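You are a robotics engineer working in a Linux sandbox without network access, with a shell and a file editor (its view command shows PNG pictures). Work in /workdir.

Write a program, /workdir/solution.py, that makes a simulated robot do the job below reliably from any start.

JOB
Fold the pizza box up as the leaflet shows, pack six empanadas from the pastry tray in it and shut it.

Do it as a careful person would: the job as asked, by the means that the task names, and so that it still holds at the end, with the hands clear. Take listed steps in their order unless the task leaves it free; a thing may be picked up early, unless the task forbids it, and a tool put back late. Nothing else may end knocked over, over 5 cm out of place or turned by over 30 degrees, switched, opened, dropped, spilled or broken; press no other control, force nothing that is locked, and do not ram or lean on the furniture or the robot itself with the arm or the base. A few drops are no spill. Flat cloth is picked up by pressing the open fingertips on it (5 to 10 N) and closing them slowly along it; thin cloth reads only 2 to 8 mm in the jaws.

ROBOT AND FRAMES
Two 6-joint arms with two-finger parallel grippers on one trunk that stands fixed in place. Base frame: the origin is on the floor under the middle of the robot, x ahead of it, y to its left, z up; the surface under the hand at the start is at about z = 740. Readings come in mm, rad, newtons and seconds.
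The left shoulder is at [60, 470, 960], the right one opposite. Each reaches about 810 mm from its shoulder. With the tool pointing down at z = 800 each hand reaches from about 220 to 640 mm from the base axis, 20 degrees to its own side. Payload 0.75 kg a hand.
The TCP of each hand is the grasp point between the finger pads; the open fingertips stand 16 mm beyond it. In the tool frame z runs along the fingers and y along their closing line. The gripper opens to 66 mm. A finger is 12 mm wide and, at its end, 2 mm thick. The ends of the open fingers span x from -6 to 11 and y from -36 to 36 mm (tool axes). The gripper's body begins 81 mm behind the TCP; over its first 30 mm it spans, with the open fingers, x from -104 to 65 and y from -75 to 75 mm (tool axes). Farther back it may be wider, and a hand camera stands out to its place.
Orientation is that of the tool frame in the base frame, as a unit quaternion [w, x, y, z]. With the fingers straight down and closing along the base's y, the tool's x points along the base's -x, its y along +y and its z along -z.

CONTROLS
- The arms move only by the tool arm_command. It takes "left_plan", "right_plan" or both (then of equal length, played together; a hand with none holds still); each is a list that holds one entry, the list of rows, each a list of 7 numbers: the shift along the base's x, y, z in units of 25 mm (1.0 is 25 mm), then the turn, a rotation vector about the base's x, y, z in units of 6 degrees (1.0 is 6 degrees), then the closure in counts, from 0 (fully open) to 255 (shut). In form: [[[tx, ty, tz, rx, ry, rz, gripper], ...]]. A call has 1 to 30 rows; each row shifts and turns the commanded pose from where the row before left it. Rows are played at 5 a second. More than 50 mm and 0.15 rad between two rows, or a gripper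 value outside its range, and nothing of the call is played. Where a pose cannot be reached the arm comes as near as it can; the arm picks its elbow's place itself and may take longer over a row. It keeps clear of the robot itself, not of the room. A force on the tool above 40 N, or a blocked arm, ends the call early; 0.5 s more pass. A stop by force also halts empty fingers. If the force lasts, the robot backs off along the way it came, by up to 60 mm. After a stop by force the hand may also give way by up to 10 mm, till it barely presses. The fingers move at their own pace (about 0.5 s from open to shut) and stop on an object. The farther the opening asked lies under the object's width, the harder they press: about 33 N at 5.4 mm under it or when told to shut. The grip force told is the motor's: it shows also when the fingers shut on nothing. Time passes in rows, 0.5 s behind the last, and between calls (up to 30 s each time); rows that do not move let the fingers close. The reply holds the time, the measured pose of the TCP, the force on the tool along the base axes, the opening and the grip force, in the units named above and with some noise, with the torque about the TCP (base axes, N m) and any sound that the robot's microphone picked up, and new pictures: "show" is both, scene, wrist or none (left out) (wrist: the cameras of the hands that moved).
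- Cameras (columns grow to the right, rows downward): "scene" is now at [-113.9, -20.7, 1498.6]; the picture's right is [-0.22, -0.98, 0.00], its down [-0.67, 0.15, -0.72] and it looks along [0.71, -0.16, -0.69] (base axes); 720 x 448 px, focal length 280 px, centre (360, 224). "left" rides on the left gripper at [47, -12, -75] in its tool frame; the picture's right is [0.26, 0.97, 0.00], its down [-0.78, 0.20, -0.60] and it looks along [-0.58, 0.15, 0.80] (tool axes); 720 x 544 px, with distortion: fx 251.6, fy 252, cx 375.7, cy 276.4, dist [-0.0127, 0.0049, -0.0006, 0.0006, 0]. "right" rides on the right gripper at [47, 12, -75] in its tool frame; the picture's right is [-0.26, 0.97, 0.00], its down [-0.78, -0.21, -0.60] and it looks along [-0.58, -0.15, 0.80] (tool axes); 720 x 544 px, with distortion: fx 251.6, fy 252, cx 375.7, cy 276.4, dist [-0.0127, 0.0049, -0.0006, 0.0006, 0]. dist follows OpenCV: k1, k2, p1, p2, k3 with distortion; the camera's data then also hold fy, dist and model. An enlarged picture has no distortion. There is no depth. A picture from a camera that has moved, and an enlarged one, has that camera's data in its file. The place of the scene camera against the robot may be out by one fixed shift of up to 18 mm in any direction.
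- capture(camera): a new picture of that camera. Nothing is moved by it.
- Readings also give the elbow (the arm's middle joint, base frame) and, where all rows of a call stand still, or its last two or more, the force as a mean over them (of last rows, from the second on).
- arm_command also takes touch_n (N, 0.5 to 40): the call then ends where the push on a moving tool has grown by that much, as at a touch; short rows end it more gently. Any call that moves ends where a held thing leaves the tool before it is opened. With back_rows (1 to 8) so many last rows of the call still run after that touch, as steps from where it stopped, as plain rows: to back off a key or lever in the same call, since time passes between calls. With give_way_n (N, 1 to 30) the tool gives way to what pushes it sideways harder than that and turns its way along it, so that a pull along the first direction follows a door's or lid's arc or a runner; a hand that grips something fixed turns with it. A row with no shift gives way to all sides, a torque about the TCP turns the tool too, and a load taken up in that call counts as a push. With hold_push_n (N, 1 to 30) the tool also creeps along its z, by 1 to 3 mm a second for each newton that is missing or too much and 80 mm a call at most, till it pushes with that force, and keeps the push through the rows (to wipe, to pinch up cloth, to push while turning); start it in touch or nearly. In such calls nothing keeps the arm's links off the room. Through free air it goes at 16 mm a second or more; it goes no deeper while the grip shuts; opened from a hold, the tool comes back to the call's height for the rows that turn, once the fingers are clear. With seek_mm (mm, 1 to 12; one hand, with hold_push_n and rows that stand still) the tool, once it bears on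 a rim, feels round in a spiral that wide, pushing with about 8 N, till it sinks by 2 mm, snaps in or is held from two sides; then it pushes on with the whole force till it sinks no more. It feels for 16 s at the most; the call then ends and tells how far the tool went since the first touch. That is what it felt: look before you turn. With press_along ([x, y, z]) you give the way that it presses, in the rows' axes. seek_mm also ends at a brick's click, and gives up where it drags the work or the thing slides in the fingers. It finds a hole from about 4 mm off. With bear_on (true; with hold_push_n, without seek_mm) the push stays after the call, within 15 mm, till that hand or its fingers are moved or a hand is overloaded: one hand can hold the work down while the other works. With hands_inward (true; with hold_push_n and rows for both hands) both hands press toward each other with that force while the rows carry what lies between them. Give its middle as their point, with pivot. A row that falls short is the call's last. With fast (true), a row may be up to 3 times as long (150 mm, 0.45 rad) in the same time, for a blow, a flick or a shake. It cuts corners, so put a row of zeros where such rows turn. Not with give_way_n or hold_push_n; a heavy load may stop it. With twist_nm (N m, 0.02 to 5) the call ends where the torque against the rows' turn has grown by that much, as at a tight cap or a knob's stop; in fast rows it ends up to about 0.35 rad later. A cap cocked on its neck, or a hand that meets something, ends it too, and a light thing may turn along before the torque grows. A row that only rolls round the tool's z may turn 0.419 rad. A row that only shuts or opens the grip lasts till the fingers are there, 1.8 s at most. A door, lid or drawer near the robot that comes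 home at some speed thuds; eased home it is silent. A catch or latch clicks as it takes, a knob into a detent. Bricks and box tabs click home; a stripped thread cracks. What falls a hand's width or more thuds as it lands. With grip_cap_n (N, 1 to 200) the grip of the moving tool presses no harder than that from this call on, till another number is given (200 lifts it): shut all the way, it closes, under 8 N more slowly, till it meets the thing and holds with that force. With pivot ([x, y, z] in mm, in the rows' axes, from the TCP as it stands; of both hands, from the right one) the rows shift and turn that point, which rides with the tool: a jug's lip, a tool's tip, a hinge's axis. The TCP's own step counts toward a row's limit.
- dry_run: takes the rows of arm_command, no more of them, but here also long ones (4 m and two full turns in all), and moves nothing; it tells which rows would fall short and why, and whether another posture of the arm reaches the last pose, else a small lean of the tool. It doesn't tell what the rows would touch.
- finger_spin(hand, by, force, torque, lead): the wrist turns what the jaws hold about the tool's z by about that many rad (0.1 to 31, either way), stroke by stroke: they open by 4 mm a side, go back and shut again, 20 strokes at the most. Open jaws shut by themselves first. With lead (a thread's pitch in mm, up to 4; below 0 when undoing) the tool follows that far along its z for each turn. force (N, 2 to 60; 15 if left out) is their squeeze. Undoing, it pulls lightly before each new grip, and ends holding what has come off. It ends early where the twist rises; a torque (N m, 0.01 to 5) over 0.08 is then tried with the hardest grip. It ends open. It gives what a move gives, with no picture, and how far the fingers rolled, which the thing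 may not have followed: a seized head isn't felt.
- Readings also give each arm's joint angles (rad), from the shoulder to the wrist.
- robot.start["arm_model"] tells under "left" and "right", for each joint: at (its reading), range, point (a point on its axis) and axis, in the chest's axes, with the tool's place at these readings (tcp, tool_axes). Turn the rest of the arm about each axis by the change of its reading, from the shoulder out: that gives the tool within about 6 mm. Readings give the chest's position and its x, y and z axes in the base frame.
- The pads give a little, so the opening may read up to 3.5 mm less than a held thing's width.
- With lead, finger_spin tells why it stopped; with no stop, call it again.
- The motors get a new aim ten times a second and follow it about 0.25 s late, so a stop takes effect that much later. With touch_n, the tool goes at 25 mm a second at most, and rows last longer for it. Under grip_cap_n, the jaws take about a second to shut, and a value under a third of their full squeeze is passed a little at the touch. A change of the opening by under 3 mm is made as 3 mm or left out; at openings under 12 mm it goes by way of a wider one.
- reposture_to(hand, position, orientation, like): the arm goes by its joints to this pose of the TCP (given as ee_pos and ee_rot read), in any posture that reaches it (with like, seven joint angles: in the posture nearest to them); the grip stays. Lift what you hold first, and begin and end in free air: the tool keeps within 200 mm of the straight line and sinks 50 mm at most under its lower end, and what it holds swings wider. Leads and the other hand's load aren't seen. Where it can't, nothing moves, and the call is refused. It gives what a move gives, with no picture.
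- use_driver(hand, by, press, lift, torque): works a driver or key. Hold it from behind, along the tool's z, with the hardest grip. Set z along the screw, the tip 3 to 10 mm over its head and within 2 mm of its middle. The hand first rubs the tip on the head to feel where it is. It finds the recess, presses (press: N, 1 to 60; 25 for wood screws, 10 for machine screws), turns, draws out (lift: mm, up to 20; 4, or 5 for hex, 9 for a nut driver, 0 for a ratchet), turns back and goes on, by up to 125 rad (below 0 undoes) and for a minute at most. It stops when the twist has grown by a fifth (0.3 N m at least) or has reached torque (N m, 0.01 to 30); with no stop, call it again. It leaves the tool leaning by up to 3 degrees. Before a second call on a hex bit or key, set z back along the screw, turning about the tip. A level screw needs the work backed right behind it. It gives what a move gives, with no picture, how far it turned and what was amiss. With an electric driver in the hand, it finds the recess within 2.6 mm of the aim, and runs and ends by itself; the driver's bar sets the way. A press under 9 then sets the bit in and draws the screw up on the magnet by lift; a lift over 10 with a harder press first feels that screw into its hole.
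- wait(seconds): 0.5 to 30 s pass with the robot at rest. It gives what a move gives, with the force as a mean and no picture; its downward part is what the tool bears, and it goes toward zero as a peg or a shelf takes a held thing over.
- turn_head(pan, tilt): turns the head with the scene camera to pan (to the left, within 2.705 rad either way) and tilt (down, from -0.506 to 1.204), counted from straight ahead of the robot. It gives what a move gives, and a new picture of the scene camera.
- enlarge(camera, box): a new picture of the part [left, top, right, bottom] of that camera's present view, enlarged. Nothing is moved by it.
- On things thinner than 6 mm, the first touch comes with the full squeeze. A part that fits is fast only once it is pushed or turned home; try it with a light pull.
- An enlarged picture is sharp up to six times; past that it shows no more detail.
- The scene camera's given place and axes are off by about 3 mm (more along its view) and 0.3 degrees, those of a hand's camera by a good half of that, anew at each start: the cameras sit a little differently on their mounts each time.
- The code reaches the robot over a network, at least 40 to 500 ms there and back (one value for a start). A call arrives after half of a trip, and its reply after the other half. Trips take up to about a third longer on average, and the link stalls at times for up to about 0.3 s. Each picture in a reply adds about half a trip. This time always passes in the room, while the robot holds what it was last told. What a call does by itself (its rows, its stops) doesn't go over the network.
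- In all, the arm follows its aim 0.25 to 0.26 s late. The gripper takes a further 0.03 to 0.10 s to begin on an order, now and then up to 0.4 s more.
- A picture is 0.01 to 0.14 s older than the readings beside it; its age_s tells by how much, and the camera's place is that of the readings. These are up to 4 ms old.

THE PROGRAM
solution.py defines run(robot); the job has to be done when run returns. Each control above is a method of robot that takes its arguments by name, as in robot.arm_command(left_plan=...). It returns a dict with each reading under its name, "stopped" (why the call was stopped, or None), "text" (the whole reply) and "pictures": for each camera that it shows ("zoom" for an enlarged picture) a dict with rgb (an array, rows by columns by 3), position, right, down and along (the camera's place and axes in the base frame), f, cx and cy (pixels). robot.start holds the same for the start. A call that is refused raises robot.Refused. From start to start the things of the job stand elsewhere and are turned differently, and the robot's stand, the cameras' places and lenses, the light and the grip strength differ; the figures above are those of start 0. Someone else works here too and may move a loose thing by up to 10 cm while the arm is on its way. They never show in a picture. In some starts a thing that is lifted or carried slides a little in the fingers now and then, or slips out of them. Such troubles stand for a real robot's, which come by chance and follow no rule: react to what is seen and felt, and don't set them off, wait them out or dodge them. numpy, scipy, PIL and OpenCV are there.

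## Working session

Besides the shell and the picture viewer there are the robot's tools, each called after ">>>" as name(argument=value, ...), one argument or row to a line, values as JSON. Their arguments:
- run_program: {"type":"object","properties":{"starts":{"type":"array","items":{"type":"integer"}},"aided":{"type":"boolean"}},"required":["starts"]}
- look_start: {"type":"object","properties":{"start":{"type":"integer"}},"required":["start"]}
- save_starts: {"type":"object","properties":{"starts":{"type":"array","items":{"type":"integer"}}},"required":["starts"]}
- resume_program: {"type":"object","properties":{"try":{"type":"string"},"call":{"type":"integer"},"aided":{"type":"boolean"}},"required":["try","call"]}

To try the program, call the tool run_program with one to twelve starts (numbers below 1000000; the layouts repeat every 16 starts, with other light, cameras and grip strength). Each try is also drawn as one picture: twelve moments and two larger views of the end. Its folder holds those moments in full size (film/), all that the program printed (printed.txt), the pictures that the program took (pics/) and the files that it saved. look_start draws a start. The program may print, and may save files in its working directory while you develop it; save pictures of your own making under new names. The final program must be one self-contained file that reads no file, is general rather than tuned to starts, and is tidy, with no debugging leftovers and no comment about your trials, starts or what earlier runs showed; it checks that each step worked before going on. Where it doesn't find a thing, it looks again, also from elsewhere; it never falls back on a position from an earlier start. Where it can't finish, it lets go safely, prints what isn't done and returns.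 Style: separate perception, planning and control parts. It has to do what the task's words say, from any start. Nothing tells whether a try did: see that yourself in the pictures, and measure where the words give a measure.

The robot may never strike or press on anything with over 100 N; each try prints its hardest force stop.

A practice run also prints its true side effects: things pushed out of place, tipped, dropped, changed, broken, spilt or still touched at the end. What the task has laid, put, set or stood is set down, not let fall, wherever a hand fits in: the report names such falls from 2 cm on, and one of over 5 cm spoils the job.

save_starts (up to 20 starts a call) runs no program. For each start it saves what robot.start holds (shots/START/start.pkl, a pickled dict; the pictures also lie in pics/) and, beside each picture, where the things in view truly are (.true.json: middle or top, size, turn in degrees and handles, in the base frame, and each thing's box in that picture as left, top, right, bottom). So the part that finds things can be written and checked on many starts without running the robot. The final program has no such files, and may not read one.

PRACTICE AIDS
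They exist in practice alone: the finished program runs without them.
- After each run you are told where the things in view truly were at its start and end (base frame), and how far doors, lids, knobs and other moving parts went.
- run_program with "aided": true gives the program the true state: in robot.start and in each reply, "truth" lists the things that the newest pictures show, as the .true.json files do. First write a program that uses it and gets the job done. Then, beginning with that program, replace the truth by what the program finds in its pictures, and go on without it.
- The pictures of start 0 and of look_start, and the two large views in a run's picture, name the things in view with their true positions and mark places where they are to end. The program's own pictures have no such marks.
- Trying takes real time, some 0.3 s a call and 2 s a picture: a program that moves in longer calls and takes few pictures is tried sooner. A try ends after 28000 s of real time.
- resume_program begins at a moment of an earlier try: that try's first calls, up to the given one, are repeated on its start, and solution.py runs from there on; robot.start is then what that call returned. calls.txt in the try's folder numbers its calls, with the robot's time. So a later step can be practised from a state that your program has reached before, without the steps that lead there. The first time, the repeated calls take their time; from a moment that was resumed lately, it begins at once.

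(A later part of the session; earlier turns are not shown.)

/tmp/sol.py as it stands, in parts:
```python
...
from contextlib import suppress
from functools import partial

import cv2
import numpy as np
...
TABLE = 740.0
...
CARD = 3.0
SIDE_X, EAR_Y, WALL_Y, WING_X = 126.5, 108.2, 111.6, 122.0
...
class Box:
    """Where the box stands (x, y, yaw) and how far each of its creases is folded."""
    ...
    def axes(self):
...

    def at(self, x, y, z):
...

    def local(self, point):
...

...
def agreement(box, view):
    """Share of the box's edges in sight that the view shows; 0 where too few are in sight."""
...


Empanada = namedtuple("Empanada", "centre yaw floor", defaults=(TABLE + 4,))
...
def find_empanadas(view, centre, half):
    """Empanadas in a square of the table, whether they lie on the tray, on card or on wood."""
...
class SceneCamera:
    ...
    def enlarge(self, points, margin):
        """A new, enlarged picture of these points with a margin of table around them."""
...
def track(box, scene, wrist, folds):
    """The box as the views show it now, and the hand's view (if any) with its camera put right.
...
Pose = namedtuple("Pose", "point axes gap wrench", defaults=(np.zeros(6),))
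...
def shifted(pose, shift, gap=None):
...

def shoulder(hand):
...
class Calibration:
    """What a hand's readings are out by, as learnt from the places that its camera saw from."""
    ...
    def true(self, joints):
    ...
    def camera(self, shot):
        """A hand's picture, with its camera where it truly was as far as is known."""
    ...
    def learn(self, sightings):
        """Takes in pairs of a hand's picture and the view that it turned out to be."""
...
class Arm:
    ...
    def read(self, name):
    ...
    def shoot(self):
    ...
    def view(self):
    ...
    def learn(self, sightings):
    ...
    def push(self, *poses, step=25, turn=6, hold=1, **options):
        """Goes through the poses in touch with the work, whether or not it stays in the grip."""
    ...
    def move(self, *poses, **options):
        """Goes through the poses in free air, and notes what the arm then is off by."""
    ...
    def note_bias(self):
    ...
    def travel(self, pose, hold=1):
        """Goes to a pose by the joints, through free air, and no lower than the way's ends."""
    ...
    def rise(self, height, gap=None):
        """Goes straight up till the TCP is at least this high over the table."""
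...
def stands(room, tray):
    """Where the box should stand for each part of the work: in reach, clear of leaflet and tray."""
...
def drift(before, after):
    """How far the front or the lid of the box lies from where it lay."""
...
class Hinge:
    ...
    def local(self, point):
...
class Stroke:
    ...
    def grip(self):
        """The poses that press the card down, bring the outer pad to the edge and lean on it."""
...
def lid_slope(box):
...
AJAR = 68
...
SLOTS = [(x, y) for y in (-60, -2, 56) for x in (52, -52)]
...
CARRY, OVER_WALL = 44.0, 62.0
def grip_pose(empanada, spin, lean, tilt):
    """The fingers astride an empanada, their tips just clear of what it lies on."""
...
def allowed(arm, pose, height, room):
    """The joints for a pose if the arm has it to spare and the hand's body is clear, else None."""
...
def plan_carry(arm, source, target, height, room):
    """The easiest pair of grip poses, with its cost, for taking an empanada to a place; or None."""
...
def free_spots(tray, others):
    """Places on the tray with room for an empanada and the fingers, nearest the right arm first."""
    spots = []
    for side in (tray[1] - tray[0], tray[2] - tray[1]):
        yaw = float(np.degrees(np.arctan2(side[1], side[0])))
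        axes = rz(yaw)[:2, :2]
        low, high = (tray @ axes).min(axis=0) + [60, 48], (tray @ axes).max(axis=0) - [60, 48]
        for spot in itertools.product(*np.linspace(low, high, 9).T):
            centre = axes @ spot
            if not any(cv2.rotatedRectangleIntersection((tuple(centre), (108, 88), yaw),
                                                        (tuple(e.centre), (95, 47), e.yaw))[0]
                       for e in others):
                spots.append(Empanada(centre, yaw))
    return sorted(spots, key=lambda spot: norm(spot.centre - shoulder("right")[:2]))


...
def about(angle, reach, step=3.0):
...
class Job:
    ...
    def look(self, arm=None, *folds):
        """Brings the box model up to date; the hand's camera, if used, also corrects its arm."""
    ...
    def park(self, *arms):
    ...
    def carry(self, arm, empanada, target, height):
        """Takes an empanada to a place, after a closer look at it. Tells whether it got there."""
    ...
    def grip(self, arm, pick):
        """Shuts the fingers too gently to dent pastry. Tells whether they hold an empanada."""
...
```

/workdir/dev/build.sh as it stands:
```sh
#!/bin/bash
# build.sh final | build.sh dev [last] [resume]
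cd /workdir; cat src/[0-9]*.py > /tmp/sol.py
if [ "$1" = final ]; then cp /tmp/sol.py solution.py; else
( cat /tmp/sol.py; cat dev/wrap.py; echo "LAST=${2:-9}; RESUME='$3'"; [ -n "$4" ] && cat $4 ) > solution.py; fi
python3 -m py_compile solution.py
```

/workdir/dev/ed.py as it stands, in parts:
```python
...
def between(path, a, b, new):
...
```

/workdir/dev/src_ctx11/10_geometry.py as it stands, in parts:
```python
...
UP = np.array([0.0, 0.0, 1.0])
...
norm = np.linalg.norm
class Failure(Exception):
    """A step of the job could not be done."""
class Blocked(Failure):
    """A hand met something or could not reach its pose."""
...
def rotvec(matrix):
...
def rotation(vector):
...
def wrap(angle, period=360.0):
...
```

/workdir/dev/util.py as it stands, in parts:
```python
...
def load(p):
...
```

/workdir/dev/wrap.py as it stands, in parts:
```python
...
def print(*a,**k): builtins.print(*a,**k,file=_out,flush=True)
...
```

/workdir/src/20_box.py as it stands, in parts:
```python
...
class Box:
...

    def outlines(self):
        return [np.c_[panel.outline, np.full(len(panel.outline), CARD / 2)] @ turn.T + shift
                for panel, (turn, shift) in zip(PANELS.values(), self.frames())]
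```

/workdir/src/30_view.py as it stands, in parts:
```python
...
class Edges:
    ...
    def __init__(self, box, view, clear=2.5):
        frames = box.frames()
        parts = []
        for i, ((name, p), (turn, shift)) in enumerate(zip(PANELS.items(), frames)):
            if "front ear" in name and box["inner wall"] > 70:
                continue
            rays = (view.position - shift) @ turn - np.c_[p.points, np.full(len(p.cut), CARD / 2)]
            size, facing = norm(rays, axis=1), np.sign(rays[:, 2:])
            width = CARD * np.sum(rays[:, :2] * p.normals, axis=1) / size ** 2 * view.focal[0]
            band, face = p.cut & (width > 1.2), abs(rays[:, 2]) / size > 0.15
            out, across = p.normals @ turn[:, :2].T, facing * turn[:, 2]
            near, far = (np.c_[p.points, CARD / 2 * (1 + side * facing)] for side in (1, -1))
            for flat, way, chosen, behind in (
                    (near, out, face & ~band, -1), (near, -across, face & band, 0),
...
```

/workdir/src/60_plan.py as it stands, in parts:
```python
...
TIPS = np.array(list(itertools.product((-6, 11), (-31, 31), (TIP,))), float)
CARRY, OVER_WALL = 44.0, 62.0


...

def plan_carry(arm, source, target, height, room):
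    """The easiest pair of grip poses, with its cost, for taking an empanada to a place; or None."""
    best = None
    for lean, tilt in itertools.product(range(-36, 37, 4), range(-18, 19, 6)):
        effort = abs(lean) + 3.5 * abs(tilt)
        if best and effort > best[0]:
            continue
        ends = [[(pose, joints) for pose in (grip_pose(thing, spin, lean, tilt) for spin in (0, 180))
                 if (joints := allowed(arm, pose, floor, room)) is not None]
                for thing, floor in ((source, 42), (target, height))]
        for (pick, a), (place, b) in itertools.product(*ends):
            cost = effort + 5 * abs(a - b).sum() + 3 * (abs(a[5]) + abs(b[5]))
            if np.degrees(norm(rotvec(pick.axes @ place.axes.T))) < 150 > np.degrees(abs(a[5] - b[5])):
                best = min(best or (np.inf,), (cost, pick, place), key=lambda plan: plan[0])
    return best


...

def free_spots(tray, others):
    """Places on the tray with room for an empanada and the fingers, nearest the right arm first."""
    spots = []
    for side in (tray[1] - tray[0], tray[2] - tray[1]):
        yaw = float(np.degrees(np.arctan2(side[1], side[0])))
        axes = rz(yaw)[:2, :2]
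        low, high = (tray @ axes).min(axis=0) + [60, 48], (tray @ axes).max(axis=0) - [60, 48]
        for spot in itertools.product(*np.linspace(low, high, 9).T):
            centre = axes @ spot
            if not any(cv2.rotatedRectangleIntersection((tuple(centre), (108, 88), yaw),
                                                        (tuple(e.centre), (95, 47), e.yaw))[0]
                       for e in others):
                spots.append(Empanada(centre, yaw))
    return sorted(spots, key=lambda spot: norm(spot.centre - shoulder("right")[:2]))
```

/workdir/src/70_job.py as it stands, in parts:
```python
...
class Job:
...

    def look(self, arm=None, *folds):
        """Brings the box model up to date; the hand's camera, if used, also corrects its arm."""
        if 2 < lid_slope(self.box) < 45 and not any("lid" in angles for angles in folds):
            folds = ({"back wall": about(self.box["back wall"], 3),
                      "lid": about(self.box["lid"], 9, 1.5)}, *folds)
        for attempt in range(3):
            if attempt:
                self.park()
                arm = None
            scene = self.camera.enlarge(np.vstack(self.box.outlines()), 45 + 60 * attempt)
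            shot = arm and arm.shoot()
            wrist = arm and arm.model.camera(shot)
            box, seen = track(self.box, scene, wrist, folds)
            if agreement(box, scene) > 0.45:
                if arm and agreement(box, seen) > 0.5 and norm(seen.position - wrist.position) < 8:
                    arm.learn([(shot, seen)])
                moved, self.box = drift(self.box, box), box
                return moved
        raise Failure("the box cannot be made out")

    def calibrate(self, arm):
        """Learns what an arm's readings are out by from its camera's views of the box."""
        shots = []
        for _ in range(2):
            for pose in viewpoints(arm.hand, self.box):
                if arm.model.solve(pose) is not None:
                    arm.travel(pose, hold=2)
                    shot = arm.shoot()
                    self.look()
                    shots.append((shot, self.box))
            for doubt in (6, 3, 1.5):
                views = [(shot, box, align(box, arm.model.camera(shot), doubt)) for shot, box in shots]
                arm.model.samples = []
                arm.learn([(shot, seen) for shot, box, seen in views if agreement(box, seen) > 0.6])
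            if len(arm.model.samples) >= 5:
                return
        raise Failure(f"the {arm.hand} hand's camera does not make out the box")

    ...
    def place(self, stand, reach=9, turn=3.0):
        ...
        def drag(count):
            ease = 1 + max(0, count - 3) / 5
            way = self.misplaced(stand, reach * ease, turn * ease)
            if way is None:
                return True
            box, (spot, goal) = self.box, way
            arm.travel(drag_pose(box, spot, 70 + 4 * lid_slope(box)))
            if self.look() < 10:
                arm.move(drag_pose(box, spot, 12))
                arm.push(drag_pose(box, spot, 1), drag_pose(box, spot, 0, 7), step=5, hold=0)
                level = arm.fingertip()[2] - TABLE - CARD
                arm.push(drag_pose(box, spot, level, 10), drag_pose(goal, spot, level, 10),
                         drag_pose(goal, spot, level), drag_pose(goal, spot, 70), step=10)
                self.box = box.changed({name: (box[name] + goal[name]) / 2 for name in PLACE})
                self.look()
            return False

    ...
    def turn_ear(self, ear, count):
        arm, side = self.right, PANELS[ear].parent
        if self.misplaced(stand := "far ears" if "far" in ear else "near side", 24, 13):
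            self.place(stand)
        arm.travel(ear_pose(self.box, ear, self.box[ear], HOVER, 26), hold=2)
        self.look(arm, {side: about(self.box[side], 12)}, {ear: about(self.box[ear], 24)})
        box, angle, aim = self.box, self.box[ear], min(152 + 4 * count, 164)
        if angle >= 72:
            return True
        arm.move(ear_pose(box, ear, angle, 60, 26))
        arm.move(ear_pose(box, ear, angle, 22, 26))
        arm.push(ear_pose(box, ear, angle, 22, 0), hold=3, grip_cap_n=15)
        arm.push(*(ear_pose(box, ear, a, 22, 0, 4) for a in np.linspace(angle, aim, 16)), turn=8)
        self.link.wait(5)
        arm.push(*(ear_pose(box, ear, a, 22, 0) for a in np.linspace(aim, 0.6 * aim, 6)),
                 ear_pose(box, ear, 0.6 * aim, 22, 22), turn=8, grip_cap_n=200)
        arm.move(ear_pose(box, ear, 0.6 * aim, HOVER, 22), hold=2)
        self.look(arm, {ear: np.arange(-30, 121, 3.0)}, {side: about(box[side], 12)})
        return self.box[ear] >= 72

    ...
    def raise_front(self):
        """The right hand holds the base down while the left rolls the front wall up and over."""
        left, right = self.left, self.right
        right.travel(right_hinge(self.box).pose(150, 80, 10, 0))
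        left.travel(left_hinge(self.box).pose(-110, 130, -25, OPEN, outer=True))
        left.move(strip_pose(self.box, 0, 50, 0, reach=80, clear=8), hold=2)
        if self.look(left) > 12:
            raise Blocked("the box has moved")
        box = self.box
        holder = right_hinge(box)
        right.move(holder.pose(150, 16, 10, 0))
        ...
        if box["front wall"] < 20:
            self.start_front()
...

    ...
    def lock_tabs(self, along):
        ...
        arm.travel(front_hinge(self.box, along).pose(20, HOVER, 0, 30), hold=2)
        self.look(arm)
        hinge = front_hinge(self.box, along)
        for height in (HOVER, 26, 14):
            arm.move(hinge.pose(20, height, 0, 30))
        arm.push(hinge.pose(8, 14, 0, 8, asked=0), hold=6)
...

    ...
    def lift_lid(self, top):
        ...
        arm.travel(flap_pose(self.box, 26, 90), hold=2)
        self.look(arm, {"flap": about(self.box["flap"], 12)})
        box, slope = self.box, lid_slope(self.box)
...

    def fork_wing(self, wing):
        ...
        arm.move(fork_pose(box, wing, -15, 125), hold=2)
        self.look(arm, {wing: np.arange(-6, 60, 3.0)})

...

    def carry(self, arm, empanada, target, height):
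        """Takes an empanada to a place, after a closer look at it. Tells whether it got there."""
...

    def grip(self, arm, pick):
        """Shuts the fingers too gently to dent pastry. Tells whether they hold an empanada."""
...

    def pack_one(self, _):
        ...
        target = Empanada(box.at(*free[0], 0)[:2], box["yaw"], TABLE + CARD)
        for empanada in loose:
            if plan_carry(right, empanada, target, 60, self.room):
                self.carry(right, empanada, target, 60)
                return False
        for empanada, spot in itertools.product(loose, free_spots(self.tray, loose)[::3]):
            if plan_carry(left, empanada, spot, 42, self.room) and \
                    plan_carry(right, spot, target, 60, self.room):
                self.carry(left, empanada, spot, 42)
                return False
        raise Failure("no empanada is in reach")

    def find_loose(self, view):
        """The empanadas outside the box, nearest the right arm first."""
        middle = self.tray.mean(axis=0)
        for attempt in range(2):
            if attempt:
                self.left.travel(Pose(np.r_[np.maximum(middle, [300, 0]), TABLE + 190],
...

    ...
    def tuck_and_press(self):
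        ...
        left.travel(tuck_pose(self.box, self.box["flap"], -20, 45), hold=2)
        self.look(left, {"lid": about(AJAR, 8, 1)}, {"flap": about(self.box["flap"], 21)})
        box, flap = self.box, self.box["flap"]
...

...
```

View /workdir/v/s.png

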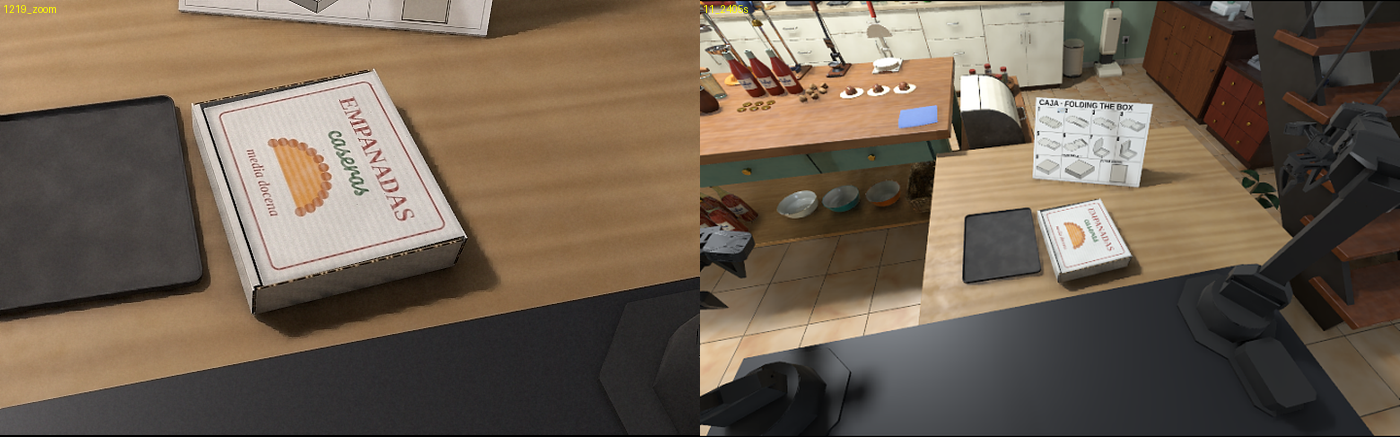

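```bash
cd /workdir/dev; python3 - <<'E'
import pickle,numpy as np
L=pickle.load(open('/workdir/runs/080_start5/log.pkl','rb'))
for i,(n,k,r,P) in enumerate(L):
    if k.get('grip_cap_n')==4 and i>100:
        h='left' if 'left_plan' in k else 'right'
        print(i+1,h,[(round(x[2]['time_s']-r['time_s'],1),x[2][h+'_finger_gap'],x[2][h+'_finger_force'],round(x[2][h+'_ee_pos'][2])) for x in L[i:i+7] if 'time_s' in x[2] and h+'_finger_gap' in x[2]])
print([ (i+1,r['stopped'][:90]) for i,(n,k,r,P) in enumerate(L) if r.get('stopped')]); print(L[174][2]['text'][900:])
E
grep -l "tilt" e*.py x*.py | tr '\n' ' '; cd ..; cat src/40_things.py | sed -n 1,45p
```

```text
114 right [(0.0, 44.5, 4.2, 758), (1.0, 44.5, 3.8, 758), (7.2, 44.5, 3.9, 823), (8.4, 44.5, 3.6, 786), (9.4, 44.5, 3.6, 768), (10.4, 44.5, 4.5, 761), (11.8, 55.7, 0.1, 759)]
133 right [(0.0, 44.8, 3.4, 756), (1.1, 44.8, 3.3, 756), (7.3, 44.8, 2.8, 824), (8.5, 44.8, 3.5, 789), (9.5, 44.8, 3.2, 769), (10.5, 44.8, 3.5, 764), (11.9, 56.0, 0.0, 764)]
152 right [(0.0, 45.1, 3.0, 755), (1.0, 45.1, 3.0, 755), (7.6, 45.1, 3.4, 826), (8.6, 45.1, 3.3, 827), (10.0, 45.1, 3.3, 781), (11.0, 45.1, 2.8, 769), (12.0, 45.1, 3.4, 764)]
173 right [(0.0, 43.5, 5.6, 761), (1.0, 43.5, 5.1, 761), (6.0, 19.2, 0.0, 840), (7.2, 56.0, 0.1, 849), (8.2, 56.0, 0.0, 849), (14.2, 65.9, 0.0, 1009)]
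190 left [(0.0, 45.4, 3.0, 760), (1.0, 45.4, 2.9, 760), (6.0, 45.1, 3.0, 810), (7.2, 45.1, 2.6, 788), (8.2, 45.1, 3.0, 767), (9.2, 45.1, 2.4, 765), (10.6, 56.3, 0.1, 763)]
213 right [(0.0, 45.1, 3.2, 758), (1.0, 45.1, 3.1, 758), (4.4, 45.1, 2.7, 816), (5.6, 45.1, 3.8, 784), (6.6, 45.1, 3.1, 770), (7.6, 45.1, 2.7, 761), (8.9, 56.0, 0.1, 761)]
233 left [(0.0, 44.2, 6.0, 760), (1.0, 44.2, 4.6, 760), (6.0, 44.2, 4.7, 815), (7.2, 44.2, 5.2, 790), (8.2, 44.2, 4.9, 773), (9.2, 44.2, 5.4, 764), (10.6, 56.0, 0.0, 764)]
256 right [(0.0, 42.9, 12.2, 758), (1.0, 43.5, 5.3, 758), (2.0, 43.5, 5.9, 758), (4.8, 43.5, 5.7, 827), (6.0, 43.5, 5.5, 785), (7.0, 43.5, 6.0, 766), (8.0, 43.5, 5.6, 761)]
[(42, 'stopped in row 25 (right hand): the force on the tool passed its limit at 40 N (the readin'), (175, 'stopped in row 17 (right hand): the held thing left the tool; the commanded pose is now th')]
ol; the commanded pose is now the measured one
e21.py e31.py e32.py e43.py e7.py x5.py Empanada = namedtuple("Empanada", "centre yaw floor", defaults=(TABLE + 4,))


def patches(mask, grid, trim):
    """Outlines (x, y) of the patches of a mask over a table grid, less parts thinner than trim."""
    pitch = grid[0, 1, 0] - grid[0, 0, 0]
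    disc = cv2.getStructuringElement(cv2.MORPH_ELLIPSE, (int(trim / pitch) | 1,) * 2)
    mask = cv2.morphologyEx(mask.astype(np.uint8), cv2.MORPH_OPEN, disc)
    outlines, links = cv2.findContours(mask, cv2.RETR_CCOMP, cv2.CHAIN_APPROX_NONE)
    return [(grid[0, 0, :2] + pitch * outline[:, 0]).astype(np.float32)
            for i, outline in enumerate(outlines) if links[0, i, 3] < 0]


def find_empanadas(view, centre, half):
    """Empanadas in a square of the table, whether they lie on the tray, on card or on wood."""
    grid = table_grid(centre, half, 1.5, TABLE + 14)
    pixels = view.project(grid)
    chroma = view.sample(view.chroma, pixels)
    lit = view.sample(view.bright, pixels) > 0.25
    found = []
    for limit in (WARM, -0.45, -0.6, -0.7, -0.8):
        mask = binary_fill_holes((chroma < limit) & lit) if limit < WARM else (chroma < limit) & lit
        for outline in patches(mask, grid, 13):
            hull = cv2.convexHull(outline)
            m = cv2.moments(hull)
            if not 1700 < m["m00"] < 6000 or cv2.contourArea(outline) < 0.8 * m["m00"]:
                continue
            yaw = np.degrees(np.arctan2(2 * m["mu11"], m["mu20"] - m["mu02"])) / 2
            axes = rz(yaw)[:2, :2]
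            low, high = (outline @ axes).min(axis=0), (outline @ axes).max(axis=0)
            length, width = high - low
            middle = axes @ (low + high) / 2
            deep = np.percentile(view.sample(view.chroma, view.project(
                np.c_[0.75 * outline + 0.25 * middle, np.full(len(outline), TABLE + 14)])), 25)
            if (72 < length < 118 and 26 < width < min(68, length / 1.4) and deep < -0.62
                    and all(norm(middle - other.centre) > 30 for other in found)):
                found.append(Empanada(middle, float(yaw)))
    return found


def find_tray(view):
    """Outline (x, y) of the dark, oblong patch with the most empanadas on it, or None."""
    grid = table_grid((480, 100), 450, 3.0, TABLE + 8)
    pixels = view.project(grid)
    dark = (view.sample(view.bright, pixels, 1) < 0.55) & (view.sample(view.chroma, pixels) > WARM)
```

```bash
cd /workdir; cat > /tmp/e.py <<'E'
import sys; sys.path.insert(0,'dev'); from ed import *
sub('v','''            if "front ear" in name and box["inner wall"] > 70:
                continue''','''            if box.encloses(name):
                continue''')
sub('b','''    def outlines(self):''','''    def encloses(self, panel):
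        """Whether a panel is hidden in the folded front wall or under the shut lid."""
        if "front ear" in panel:
            return self["inner wall"] > 70
        return self["back wall"] + self["lid"] > 174 and panel.endswith(("ear", "wing", "flap"))

    def outlines(self):''')
between('j','''    def look(self, arm=None, *folds):''','''    def calibrate''','''    def look(self, arm=None, *folds):
        """Brings the box model up to date; the hand's camera, if used, also corrects its arm.
        Tells whether the box was where it had been, and the arms did not have to clear the view."""
        if 2 < lid_slope(self.box) < 45 and not any("lid" in angles for angles in folds):
            folds = ({"back wall": about(self.box["back wall"], 3),
                      "lid": about(self.box["lid"], 9, 1.5)}, *folds)
        for attempt in range(3):
            if attempt:
                self.park()
                arm = None
            scene = self.camera.enlarge(np.vstack(self.box.outlines()), 45 + 60 * attempt)
            shot = arm and arm.shoot()
            wrist = arm and arm.model.camera(shot)
            box, seen = track(self.box, scene, wrist, folds)
            moved = drift(self.box, box)
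            if agreement(box, scene) > (0.33 if moved < 5 else 0.45):
                if arm and agreement(box, seen) > 0.5 and norm(seen.position - wrist.position) < 8:
                    arm.learn([(shot, seen)])
                self.box = box
                return moved < 11 and not attempt
        raise Failure("the box cannot be made out")

    def confirm(self, arm, *folds):
        """A last look before a hand goes in; ends the attempt if things are not as they were."""
        if not self.look(arm, *folds):
            raise Blocked("the box is not where it was")

''')
sub('j','''            if self.look() < 10:''','''            if self.look():''')
sub('j','''        if self.look(left) > 12:
            raise Blocked("the box has moved")
''','''        self.confirm(left)
''',2)
sub('j','''        self.look(arm, {side: about(self.box[side], 12)}, {ear''','''        self.confirm(arm, {side: about(self.box[side], 12)}, {ear''')
sub('j','''        self.look(arm, {"flap": about(self.box["flap"], 12)})''','''        self.confirm(arm, {"flap": about(self.box["flap"], 12)})''')
sub('j','''hold=2)
        self.look(arm)
        box = self.box
        for back''','''hold=2)
        self.confirm(arm)
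        box = self.box
        for back''')
sub('j','''        self.look(arm, {wing: np.arange(-6, 60, 3.0)})''','''        self.look(arm, {wing: np.arange(-6, 60, 3.0)}, {"flap": about(box["flap"], 15)})''')
sub('j','''        self.look(left, {"lid": about(AJAR''','''        self.confirm(left, {"lid": about(AJAR''')
# packing
sub('p','''CARRY, OVER_WALL = 44.0, 62.0
''','''OVER_TRAY, OVER_OTHERS, OVER_WALL = 14.0, 44.0, 62.0

# A way of carrying: how far the hand may tilt, how high its body has to stay where it sets down,
# and how high it lifts. A tilted grip holds less well, so it only serves to shift things on the tray.
Haul = namedtuple("Haul", "tilt clearance lift")
INTO_BOX, ON_TRAY = Haul(0, 60, OVER_OTHERS), Haul(18, 42, OVER_OTHERS)
''')
between('p','''def plan_carry(''','''def free_spots''','''def plan_carry(arm, source, target, haul, room):
    """The easiest pair of grip poses, with its cost, for taking an empanada to a place; or None."""
    best = None
    for lean, tilt in itertools.product(range(-36, 37, 4), range(-haul.tilt, haul.tilt + 1, 6)):
        effort = abs(lean) + 5 * abs(tilt)
        if best and effort > best[0]:
            continue
        ends = [[(pose, joints) for pose in (grip_pose(thing, spin, lean, tilt) for spin in (0, 180))
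                 if (joints := allowed(arm, pose, height, room)) is not None]
                for thing, height in ((source, ON_TRAY.clearance), (target, haul.clearance))]
        for (pick, a), (place, b) in itertools.product(*ends):
            cost = effort + 5 * abs(a - b).sum() + 3 * (abs(a[5]) + abs(b[5]))
            turn = np.degrees(max(norm(rotvec(pick.axes @ place.axes.T)), abs(a[5] - b[5])))
            if turn < 150 and (best is None or cost < best[0]):
                best = cost, pick, place
    return best


def carry_path(box, pick, place, haul):
    """From pick to over place, low down except where the way crosses one of the box's walls."""
    spin, way = rotvec(place.axes @ pick.axes.T), place.point - pick.point
    poses = [shifted(pick, haul.lift * UP, 0)]
    for t in np.linspace(0, 1, int(norm(way) / 25) + 2)[1:]:
        x, y, _ = box.local(pick.point + t * way)
        outside = max(abs(x) - SIDE_X, abs(y) - WALL_Y)
        lift = np.interp(abs(outside), [65, 90], [OVER_WALL, haul.lift]) if haul is INTO_BOX \\
            else haul.lift
        poses.append(Pose(pick.point + t * way + lift * UP, rotation(t * spin) @ pick.axes, 0))
    return poses


def crowded(spot, size, others):
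    """Whether an oblong of this size round a spot overlaps any of the other empanadas."""
    return any(cv2.rotatedRectangleIntersection((tuple(spot.centre), size, spot.yaw),
                                                (tuple(e.centre), (95, 47), e.yaw))[0]
               for e in others)


def shifting(source, target, others):
    """How to shift an empanada on the tray: just clear of it where no other lies in the way."""
    way = [Empanada(source.centre + t * (target.centre - source.centre),
                    source.yaw + t * wrap(target.yaw - source.yaw, 180)) for t in np.linspace(0, 1, 12)]
    blocked = source.floor < target.floor or any(crowded(spot, (108, 66), others) for spot in way)
    return ON_TRAY if blocked else ON_TRAY._replace(lift=OVER_TRAY)


''')
between('p','''            centre = axes @ spot
''','''    return sorted(spots''','''            spots.append(Empanada(axes @ spot, yaw))
    spots = [spot for spot in spots if not crowded(spot, (108, 88), others)]
''')
between('j','''    def carry(self''','''    def grip(''','''    def carry(self, arm, empanada, target, haul):
        """Takes an empanada to a place, after a closer look at it. Tells whether it got there."""
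        _, pick, place = plan_carry(arm, empanada, target, haul, self.room)
        arm.travel(shifted(pick, 70 * UP), hold=2)
        found = [e._replace(floor=empanada.floor)
                 for e in find_empanadas(arm.view(), empanada.centre, 120)
                 if norm(e.centre - empanada.centre) < 35]
        plan = found and plan_carry(arm, found[0], target, haul, self.room)
        if not plan:
            return False
        _, pick, place = plan
        arm.travel(shifted(pick, 70 * UP))
        for lift in (38, 8, 0):
            arm.move(shifted(pick, lift * UP))
        if not (self.grip(arm, pick)
                and arm.attempt(*carry_path(self.box, pick, place, haul), step=32, turn=8)):
            arm.push(shifted(arm.goal, 0, 56), hold=2, grip_cap_n=200)
            arm.rise(95)
            return False
        arm.note_bias()
        for lift in (min(25, haul.lift), 8):
            arm.move(shifted(place, lift * UP, 0))
        arm.push(shifted(place, 0.5 * UP, 0))
        arm.push(shifted(place, 0.5 * UP, 56), hold=2, grip_cap_n=200)
        arm.move(shifted(place, 85 * UP, 56))
        return True

''')
between('j','''        for empanada in loose:
            if plan_carry(right''','''    def find_loose''','''        for empanada in loose:
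            if plan_carry(right, empanada, target, INTO_BOX, self.room):
                self.carry(right, empanada, target, INTO_BOX)
                return False
        spots = [spot for spot in free_spots(self.tray, loose)[::3]
                 if plan_carry(right, spot, target, INTO_BOX, self.room)]
        for empanada, spot in itertools.product(loose, spots):
            plans = {arm: plan[0] for arm in (left, right)
                     if (plan := plan_carry(arm, empanada, spot, ON_TRAY, self.room))}
            if plans:
                others = [other for other in loose if other is not empanada]
                self.carry(min(plans, key=plans.get), empanada, spot, shifting(empanada, spot, others))
                return False
        raise Failure("no empanada is in reach")

''')
E
python3 /tmp/e.py; sed -n '/^def wrap/,/^$/p' src/10_geometry.py; grep -l plan_carry dev/*.py
```

```text
def wrap(angle, period=360.0):
    return (angle + period / 2) % period - period / 2
```

```bash
cd /workdir; bash dev/build.sh final; ls shots/0 shots/0/pics; cat > dev/pk.py <<'E'
exec(open('/tmp/sol.py').read())
import json,time,glob
class A:
    def __init__(s,h): s.hand=h; s.model=Calibration(h)
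left,right=A('left'),A('right')
ROOM=dict(zip(range(16),(679,724,598,676,772,616,592,724,646,556,730,781,586,565,574,610)))
for s in range(16):
    T=json.load(open(glob.glob(f'/workdir/shots/{s}/pics/*scene.true.json')[0])); T=T['things'] if isinstance(T,dict) else T
    E=[Empanada(np.array(t['centre'][:2],float),t['yaw']) for t in T if t['name']=='empanada']
    t=[t for t in T if 'tray' in t['name']][0]; sz=t['size']
    tray=cv2.boxPoints((tuple(t['centre'][:2]),(235,270),t['yaw']))
    box=Box(*stands(ROOM[s],tray)['packing'],0); out=[]; t0=time.time(); free=list(SLOTS); room=ROOM[s]
    def d(p): return tuple(np.round(np.degrees(np.arcsin(p.axes[2,:2]))).astype(int).tolist())
    for it in range(20):
        if not free or not E: break
        loose=sorted(E,key=lambda e:norm(e.centre-shoulder('right')[:2])); target=Empanada(box.at(*free[0],0)[:2],0,TABLE+CARD)
        for e in loose:
            p=plan_carry(right,e,target,INTO_BOX,room)
            if p: E=[x for x in E if x is not e]; free.pop(0); out.append(f'{d(p[1])[0]}'); break
        else:
            spots=[spot for spot in free_spots(tray,loose)[::3] if plan_carry(right,spot,target,INTO_BOX,room)]
            for e,spot in itertools.product(loose,spots):
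                plans={arm:p for arm in (left,right) if (p:=plan_carry(arm,e,spot,ON_TRAY,room))}
                if plans:
                    a=min(plans,key=lambda a:plans[a][0]); E=[x for x in E if x is not e]; out.append(f'{a.hand[0]}{d(plans[a][1])}h{shifting(e,spot,E).lift:.0f}'); E.append(spot); break
            else: out.append(f'FAIL {len(spots)}'); break
    print(s,len(free),' '.join(out),f'{time.time()-t0:.0f}s')
E
python3 dev/pk.py
```

```text
shots/0:
pics
start.pkl

shots/0/pics:
000_left.json
000_left.png
000_left.true.json
000_right.json
000_right.png
000_right.true.json
000_scene.json
000_scene.png
000_scene.true.json
0 0 -20 l(0, 0)h14 20 l(-4, 0)h14 -24 l(0, 0)h14 -24 l(0, 0)h14 -24 l(0, 0)h14 -24 1s
1 0 -4 l(0, 0)h14 -4 l(-16, 0)h14 -4 l(0, 0)h14 -4 l(0, 0)h14 -4 l(0, 0)h14 -4 1s
2 0 -16 -24 l(0, 0)h14 -16 l(0, 0)h14 -16 l(0, 0)h14 -16 l(0, 0)h14 -16 1s
3 0 -4 l(0, 0)h14 -4 l(0, 0)h14 -4 l(-12, 0)h14 -4 l(0, 0)h14 -4 l(0, 0)h14 -4 1s
4 0 -16 l(-8, 0)h14 16 l(24, -11)h14 -28 l(0, 0)h14 -28 l(0, 0)h14 -28 l(-12, 0)h14 -28 1s
5 0 0 -4 -24 -28 l(0, 0)h14 0 l(-8, 0)h14 0 1s
6 0 0 0 -8 -16 -28 r(0, 6)h14 0 1s
7 0 -24 l(0, 0)h14 -24 l(0, 0)h14 -28 l(0, 0)h14 -28 l(0, 0)h14 -28 l(0, 0)h14 -28 1s
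8 0 0 0 -12 12 -24 l(0, 0)h14 0 1s
9 0 0 -8 -28 r(0, 6)h14 0 l(4, -6)h14 4 l(4, 0)h14 4 1s
10 0 0 -24 l(0, 0)h14 0 l(0, 0)h14 0 l(0, 0)h14 0 l(0, 0)h14 0 1sTraceback (most recent call last):
  File "/workdir/dev/pk.py", line 10, in <module>
    t=[t for t in T if 'tray' in t['name']][0]; sz=t['size']
      ~~~~~~~~~~~~~~~~~~~~~~~~~~~~~~~~~~~~~^^^
IndexError: list index out of range
```

```bash
cd /workdir; cat > /tmp/e.py <<'E'
import sys; sys.path.insert(0,'dev'); from ed import *
between('j','''        for empanada in loose:
            if plan_carry(right''','''    def find_loose''','''        self.carry(*plan_packing(left, right, loose, target, self.tray, self.room))
        return False

''')
between('p','''    spots = [spot for spot in spots if not crowded''','''    return sorted(spots''','')
sub('p','''    return sorted(spots, key=lambda spot: norm(spot.centre - shoulder("right")[:2]))
''','''    return [spot for spot in spots if not crowded(spot, (108, 88), others)]


def plan_packing(left, right, loose, target, tray, room):
    """The next carry (arm, empanada, place, haul): into the box if the right hand has an empanada
    in reach, else to a place on the tray where it has."""
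    for empanada in loose:
        if plan_carry(right, empanada, target, INTO_BOX, room):
            return right, empanada, target, INTO_BOX
    spots = sorted(((plan[0], spot) for spot in free_spots(tray, loose)
                    if (plan := plan_carry(right, spot, target, INTO_BOX, room))), key=itemgetter(0))
    for empanada in loose:
        ways = [(onward + plan[0], arm, spot) for onward, spot in spots[:20] for arm in (left, right)
                if (plan := plan_carry(arm, empanada, spot, ON_TRAY, room))]
        if ways:
            _, arm, spot = min(ways, key=itemgetter(0))
            others = [other for other in loose if other is not empanada]
            return arm, empanada, spot, shifting(empanada, spot, others)
    raise Failure("no empanada is in reach")
''')
sub('p',''', nearest the right arm first."""
    spots = []''','''."""
    spots = []''')
sub('p','np.linspace(low, high, 9)','np.linspace(low, high, 7)')
sub('g','from functools import partial\n','from functools import partial\nfrom operator import itemgetter\n')
between('dev/pk.py','''        for e in loose:''','''    print(s''','''        try: a,e,spot,haul=plan_packing(left,right,loose,target,tray,room)
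        except Failure: out.append('FAIL'); break
        p=plan_carry(a,e,spot,haul,room); E=[x for x in E if x is not e]
        if haul is INTO_BOX: free.pop(0); out.append(f'{d(p[1])[0]}')
        else: out.append(f'{a.hand[0]}{d(p[1])}h{haul.lift:.0f}'); E.append(spot)
''')
sub('dev/pk.py',"t=[t for t in T if 'tray' in t['name']][0]; sz=t['size']","t=([t for t in T if 'tray' in t['name']]+[{'centre':np.mean([e.centre for e in E],0),'yaw':np.mean([e.yaw%180 for e in E])}])[0]")
E
python3 /tmp/e.py; bash dev/build.sh final; python3 dev/pk.py
```

```text
0 0 -20 l(0, 0)h14 20 l(-4, 0)h14 20 l(0, 0)h14 20 l(0, 0)h14 -20 l(0, 0)h14 -20 2s
1 0 -4 l(0, 0)h14 -4 l(-16, 0)h14 -4 l(0, 0)h14 -4 l(0, 0)h14 -4 l(0, 0)h14 -4 5s
2 0 -16 -24 l(0, 0)h14 -16 l(0, 0)h14 -16 l(0, 0)h14 -16 l(0, 0)h14 -16 3s
3 0 -4 l(0, 0)h14 -4 l(0, 0)h14 -4 l(-12, 0)h14 -4 l(0, 0)h14 -4 l(0, 0)h14 -4 4s
4 0 -16 l(-8, 0)h14 16 l(-24, 11)h14 -16 l(0, 0)h14 16 l(0, 0)h14 -16 l(-12, 0)h14 -16 3s
5 0 0 -4 -24 -28 l(0, 0)h14 0 l(-8, 0)h14 0 3s
6 0 0 0 -8 -16 -28 r(0, 6)h14 0 3s
7 0 -24 l(0, 0)h14 -24 l(0, 0)h14 -24 l(0, 0)h14 -24 l(0, 0)h14 -24 l(0, 0)h14 -24 2s
8 0 0 0 -12 12 -24 l(0, 0)h14 0 2s
9 0 0 -8 -28 r(0, 6)h14 0 l(0, -6)h14 0 l(0, 0)h14 0 6s
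10 0 0 -24 l(0, 0)h14 0 l(0, 0)h14 0 l(0, 0)h14 0 l(0, 0)h14 0 5s
11 0 20 l(-8, 0)h14 20 l(0, 0)h14 20 l(-24, 11)h14 20 l(0, 0)h14 20 l(-12, 0)h14 20 2s
12 0 0 -12 -32 l(0, -6)h14 0 l(0, -6)h14 0 l(0, 0)h14 0 7s
13 0 0 0 16 -32 l(0, -6)h14 0 l(0, 0)h14 0 4s
14 0 -12 20 l(0, -12)h14 -12 l(0, 0)h14 -8 l(0, 0)h14 -8 l(0, 0)h14 -8 3s
15 0 -8 16 -24 l(0, 0)h14 -8 l(0, 0)h14 -8 l(0, 0)h14 -8 3s
```

```bash
cd /workdir; bash dev/build.sh dev 8
```

```text
(no output)
```

>>> run_program(
  starts=[16,17,18,20,22,23,25,26,27,28,29,30],
  aided=true,
)

```text
start 16: the program ran to its end; ended at 1955 s after 861 calls; force stops 0; side effects: none; picture: runs/081_start16/film.png
truly, at the start (base frame, mm): pizza box middle [445.0, -273.0, 741.0], turned -159.0 degrees; empanada middle [450.0, 221.0, 758.0], turned -95.0 degrees; pizza box inside top [445.0, -274.0, 743.0], turned -159.0 degrees; empanada middle [360.0, 110.0, 758.0], turned -96.0 degrees; empanada middle [443.0, 105.0, 758.0], turned -90.0 degrees; empanada middle [367.0, 226.0, 758.0], turned -89.0 degrees; empanada middle [526.0, 100.0, 758.0], turned -97.0 degrees; empanada middle [533.0, 216.0, 758.0], turned -91.0 degrees; pizza box inner wall middle [375.0, -95.0, 741.0], turned to 0.0 degrees (shut 90.0, open 0.0); pizza box wall top middle [385.0, -120.0, 741.0], turned to -0.0 degrees (shut 90.0, open 0.0); pizza box front wall middle [395.0, -146.0, 741.0], turned to -0.0 degrees (shut 90.0, open 0.0); pastry tray middle [447.0, 163.0, 746.0], turned -93.0 degrees; pizza box right front ear middle [254.0, -200.0, 741.0], turned to 0.0 degrees (shut 90.0, open 0.0); pizza box left front ear middle [535.0, -90.0, 741.0], turned to 0.0 degrees (shut 90.0, open 0.0); pizza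 box right side middle [304.0, -328.0, 741.0], turned to 0.0 degrees (shut 90.0, open 0.0); pizza box left side middle [586.0, -218.0, 741.0], turned to 0.0 degrees (shut 90.0, open 0.0)
truly, at the end (base frame, mm): pizza box middle [408.0, -257.0, 742.0], turned -180.0 degrees; empanada middle [450.0, 221.0, 758.0], turned -95.0 degrees; pizza box inside top [408.0, -259.0, 743.0], turned -180.0 degrees; empanada middle [360.0, 110.0, 758.0], turned -96.0 degrees; empanada middle [443.0, 105.0, 758.0], turned -90.0 degrees; empanada middle [367.0, 226.0, 758.0], turned -89.0 degrees; empanada middle [533.0, 216.0, 758.0], turned -91.0 degrees; pizza box left side middle [539.0, -256.0, 766.0], turned to 78.1 degrees (shut 90.0, open 0.0); pizza box right front ear middle [307.0, -141.0, 768.0], turned to 73.3 degrees (shut 90.0, open 0.0); pizza box left back ear middle [513.0, -369.0, 771.0], turned to 81.2 degrees (shut 90.0, open 0.0); pizza box right side middle [280.0, -258.0, 766.0], turned to 86.7 degrees (shut 90.0, open 0.0); pizza box front wall middle [407.0, -121.0, 742.0], turned to 0.2 degrees (shut 90.0, open 0.0); pizza box inner wall middle [407.0, -75.0, 764.0], turned to 3.7 degrees (shut 90.0, open 0.0); pizza box wall top middle [407.0, -94.0, 744.0], turned to 42.3 degrees (shut 90.0, open 0.0); pizza box back wall middle [409.0, -393.0, 742.0], turned to -0.1 degrees (shut 90.0, open 0.0); pizza box left front ear middle [510.0, -144.0, 771.0], turned to 81.7 degrees (shut 90.0, open 0.0)
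truly, parts that move: pizza box inner wall turns from 90 (shut) to 0 (open) degrees: 0 at the start, -1 to 17.4 on the way, 3.7 at the end; pizza box wall top turns from 90 (shut) to 0 (open) degrees: -0 at the start, -0.1 to 95.2 on the way, 42.3 at the end; pizza box front wall turns from 90 (shut) to 0 (open) degrees: -0 at the start, -0.1 to 13.6 on the way, 0.2 at the end; pizza box right front ear turns from 90 (shut) to 0 (open) degrees: 0 at the start, -22.1 to 136.7 on the way, 73.3 at the end; pizza box left front ear turns from 90 (shut) to 0 (open) degrees: 0 at the start, -12.1 to 140.4 on the way, 81.7 at the end; pizza box right side turns from 90 (shut) to 0 (open) degrees: 0 at the start, 0 to 144 on the way, 86.7 at the end; pizza box left side turns from 90 (shut) to 0 (open) degrees: 0 at the start, 0 to 140.4 on the way, 78.1 at the end; pizza box back wall turns from 90 (shut) to 0 (open) degrees: -0 at the start, -0.1 to 0.3 on the way, -0.1 at the end

start 17: the program ran to its end; ended at 1891 s after 840 calls; force stops 1, the hardest at 40 N; side effects: none; picture: runs/081_start17/film.png
truly, at the start (base frame, mm): pizza box middle [456.0, -303.0, 741.0], turned -180.0 degrees; empanada middle [372.0, 192.0, 758.0], turned 6.0 degrees; pizza box inside top [456.0, -304.0, 743.0], turned -180.0 degrees; empanada middle [377.0, 109.0, 758.0], turned 2.0 degrees; empanada middle [498.0, 33.0, 758.0], turned 1.0 degrees; empanada middle [488.0, 199.0, 758.0], turned 0.0 degrees; empanada middle [493.0, 116.0, 758.0], turned 7.0 degrees; empanada middle [382.0, 26.0, 758.0], turned 8.0 degrees; pizza box right front ear middle [304.0, -165.0, 741.0], turned to 0.0 degrees (shut 90.0, open 0.0); pizza box front wall middle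 [455.0, -166.0, 741.0], turned to -0.0 degrees (shut 90.0, open 0.0); pizza box wall top middle [455.0, -139.0, 741.0], turned to -0.0 degrees (shut 90.0, open 0.0); pizza box inner wall middle [455.0, -111.0, 741.0], turned to 0.0 degrees (shut 90.0, open 0.0); pizza box right side middle [304.0, -303.0, 741.0], turned to 0.0 degrees (shut 90.0, open 0.0); pastry tray middle [435.0, 113.0, 746.0], turned 4.0 degrees; pizza box left front ear middle [606.0, -165.0, 741.0], turned to 0.0 degrees (shut 90.0, open 0.0); pizza box left side middle [607.0, -303.0, 741.0], turned to 0.0 degrees (shut 90.0, open 0.0)
truly, at the end (base frame, mm): pizza box middle [412.0, -319.0, 741.0], turned -170.0 degrees; empanada middle [469.0, -368.0, 757.0], turned 11.0 degrees; pizza box inside top [412.0, -320.0, 743.0], turned -170.0 degrees; empanada middle [361.0, -163.0, 754.0], turned 106.0 degrees; empanada middle [368.0, -386.0, 757.0], turned 11.0 degrees; empanada middle [430.0, 63.0, 758.0], turned 18.0 degrees; empanada middle [375.0, 197.0, 758.0], turned 5.0 degrees; empanada middle [491.0, 203.0, 758.0], turned -1.0 degrees; pizza box wall top middle [393.0, -212.0, 791.0], turned to 81.5 degrees (shut 90.0, open 0.0); pizza box right side middle [287.0, -340.0, 766.0], turned to 88.8 degrees (shut 90.0, open 0.0); pizza box right back ear middle [333.0, -446.0, 767.0], turned to 82.8 degrees (shut 90.0, open 0.0); pizza box right front ear middle [297.0, -228.0, 767.0], turned to 89.6 degrees (shut 90.0, open 0.0); pizza box inner wall middle [394.0, -215.0, 768.0], turned to 97.6 degrees (shut 90.0, open 0.0); pizza box front wall middle [393.0, -208.0, 766.0], turned to 89.5 degrees (shut 90.0, open 0.0); pizza box back wall middle [435.0, -453.0, 746.0], turned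 to 9.9 degrees (shut 90.0, open 0.0); pizza box left side middle [537.0, -297.0, 766.0], turned to 89.2 degrees (shut 90.0, open 0.0)
truly, parts that move: pizza box right front ear turns from 90 (shut) to 0 (open) degrees: 0 at the start, -23.2 to 140.4 on the way, 89.6 at the end; pizza box front wall turns from 90 (shut) to 0 (open) degrees: -0 at the start, -0.1 to 91.6 on the way, 89.5 at the end; pizza box wall top turns from 90 (shut) to 0 (open) degrees: -0 at the start, -0 to 97.1 on the way, 81.5 at the end; pizza box inner wall turns from 90 (shut) to 0 (open) degrees: 0 at the start, -1.1 to 109.2 on the way, 97.6 at the end; pizza box right side turns from 90 (shut) to 0 (open) degrees: 0 at the start, 0 to 144.2 on the way, 88.8 at the end; pizza box left front ear turns from 90 (shut) to 0 (open) degrees: 0 at the start, -21.4 to 139.5 on the way, 89.6 at the end; pizza box left side turns from 90 (shut) to 0 (open) degrees: 0 at the start, 0 to 145.3 on the way, 89.2 at the end; pizza box right back ear turns from 90 (shut) to 0 (open) degrees: 0 at the start, -23.2 to 140.6 on the way, 82.8 at the end

start 18: the program ran to its end; ended at 2068 s after 794 calls; force stops 0; side effects: none; picture: runs/081_start18/film.png
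truly, at the start (base frame, mm): pizza box middle [302.0, -255.0, 741.0], turned -176.0 degrees; empanada middle [484.0, 204.0, 758.0], turned 76.0 degrees; pizza box inside top [302.0, -256.0, 743.0], turned -176.0 degrees; empanada middle [298.0, 124.0, 758.0], turned 81.0 degrees; empanada middle [380.0, 107.0, 758.0], turned 77.0 degrees; empanada middle [461.0, 91.0, 758.0], turned 83.0 degrees; empanada middle [321.0, 237.0, 758.0], turned 75.0 degrees; empanada middle [403.0, 221.0, 758.0], turned 82.0 degrees; pizza box wall top middle [290.0, -91.0, 741.0], turned to -0.0 degrees (shut 90.0, open 0.0); pizza box front wall middle [292.0, -119.0, 741.0], turned to -0.0 degrees (shut 90.0, open 0.0); pizza box inner wall middle [288.0, -64.0, 741.0], turned to 0.0 degrees (shut 90.0, open 0.0); pizza box left front ear middle [442.0, -106.0, 741.0], turned to 0.0 degrees (shut 90.0, open 0.0); pastry tray middle [391.0, 164.0, 746.0], turned 79.0 degrees; pizza box left side middle [452.0, -243.0, 741.0], turned to 0.0 degrees (shut 90.0, open 0.0); pizza box back wall middle [312.0, -391.0, 741.0], turned to -0.0 degrees (shut 90.0, open 0.0); pizza box left back ear middle [462.0, -379.0, 741.0], turned to 0.0 degrees (shut 90.0, open 0.0)
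truly, at the end (base frame, mm): pizza box middle [394.0, -259.0, 742.0], turned -178.0 degrees; pizza box inside top [394.0, -260.0, 743.0], turned -178.0 degrees; empanada middle [298.0, 124.0, 758.0], turned 81.0 degrees; empanada middle [380.0, 107.0, 758.0], turned 77.0 degrees; empanada middle [321.0, 237.0, 758.0], turned 75.0 degrees; empanada middle [403.0, 221.0, 758.0], turned 82.0 degrees; pizza box right front ear middle [290.0, -149.0, 768.0], turned to 78.8 degrees (shut 90.0, open 0.0); pizza box left back ear middle [502.0, -364.0, 770.0], turned to 86.5 degrees (shut 90.0, open 0.0); pizza box left side middle [524.0, -253.0, 766.0], turned to 81.3 degrees (shut 90.0, open 0.0); pizza box right side middle [266.0, -264.0, 766.0], turned to 85.2 degrees (shut 90.0, open 0.0); pizza box front wall middle [389.0, -122.0, 742.0], turned to 0.3 degrees (shut 90.0, open 0.0); pizza box inner wall middle [387.0, -74.0, 761.0], turned to -1.5 degrees (shut 90.0, open 0.0); pizza box wall top middle [387.0, -95.0, 744.0], turned to 39.8 degrees (shut 90.0, open 0.0); pizza box back wall middle [400.0, -395.0, 742.0], turned to -0.1 degrees (shut 90.0, open 0.0); pizza box left front ear middle [491.0, -143.0, 770.0], turned to 83.5 degrees (shut 90.0, open 0.0); pizza box right back ear middle [298.0, -374.0, 768.0], turned to 83.0 degrees (shut 90.0, open 0.0)
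truly, parts that move: pizza box wall top turns from 90 (shut) to 0 (open) degrees: -0 at the start, -0 to 90.3 on the way, 39.8 at the end; pizza box front wall turns from 90 (shut) to 0 (open) degrees: -0 at the start, -0.3 to 0.3 on the way, 0.3 at the end; pizza box inner wall turns from 90 (shut) to 0 (open) degrees: 0 at the start, -2.2 to 13.5 on the way, -1.5 at the end; pizza box left front ear turns from 90 (shut) to 0 (open) degrees: 0 at the start, -17.9 to 142.3 on the way, 83.5 at the end; pizza box left side turns from 90 (shut) to 0 (open) degrees: 0 at the start, 0 to 142.4 on the way, 81.3 at the end; pizza box back wall turns from 90 (shut) to 0 (open) degrees: -0 at the start, -0.2 to -0 on the way, -0.1 at the end; pizza box left back ear turns from 90 (shut) to 0 (open) degrees: 0 at the start, -18 to 147.4 on the way, 86.5 at the end; pizza box left lid wing turns from 90 (shut) to 0 (open) degrees: 0 at the start, 0 to 0 on the way, 0 at the end

start 20: the program ran to its end; ended at 2141 s after 962 calls; force stops 2, the hardest at 40 N; side effects: none; picture: runs/081_start20/film.png
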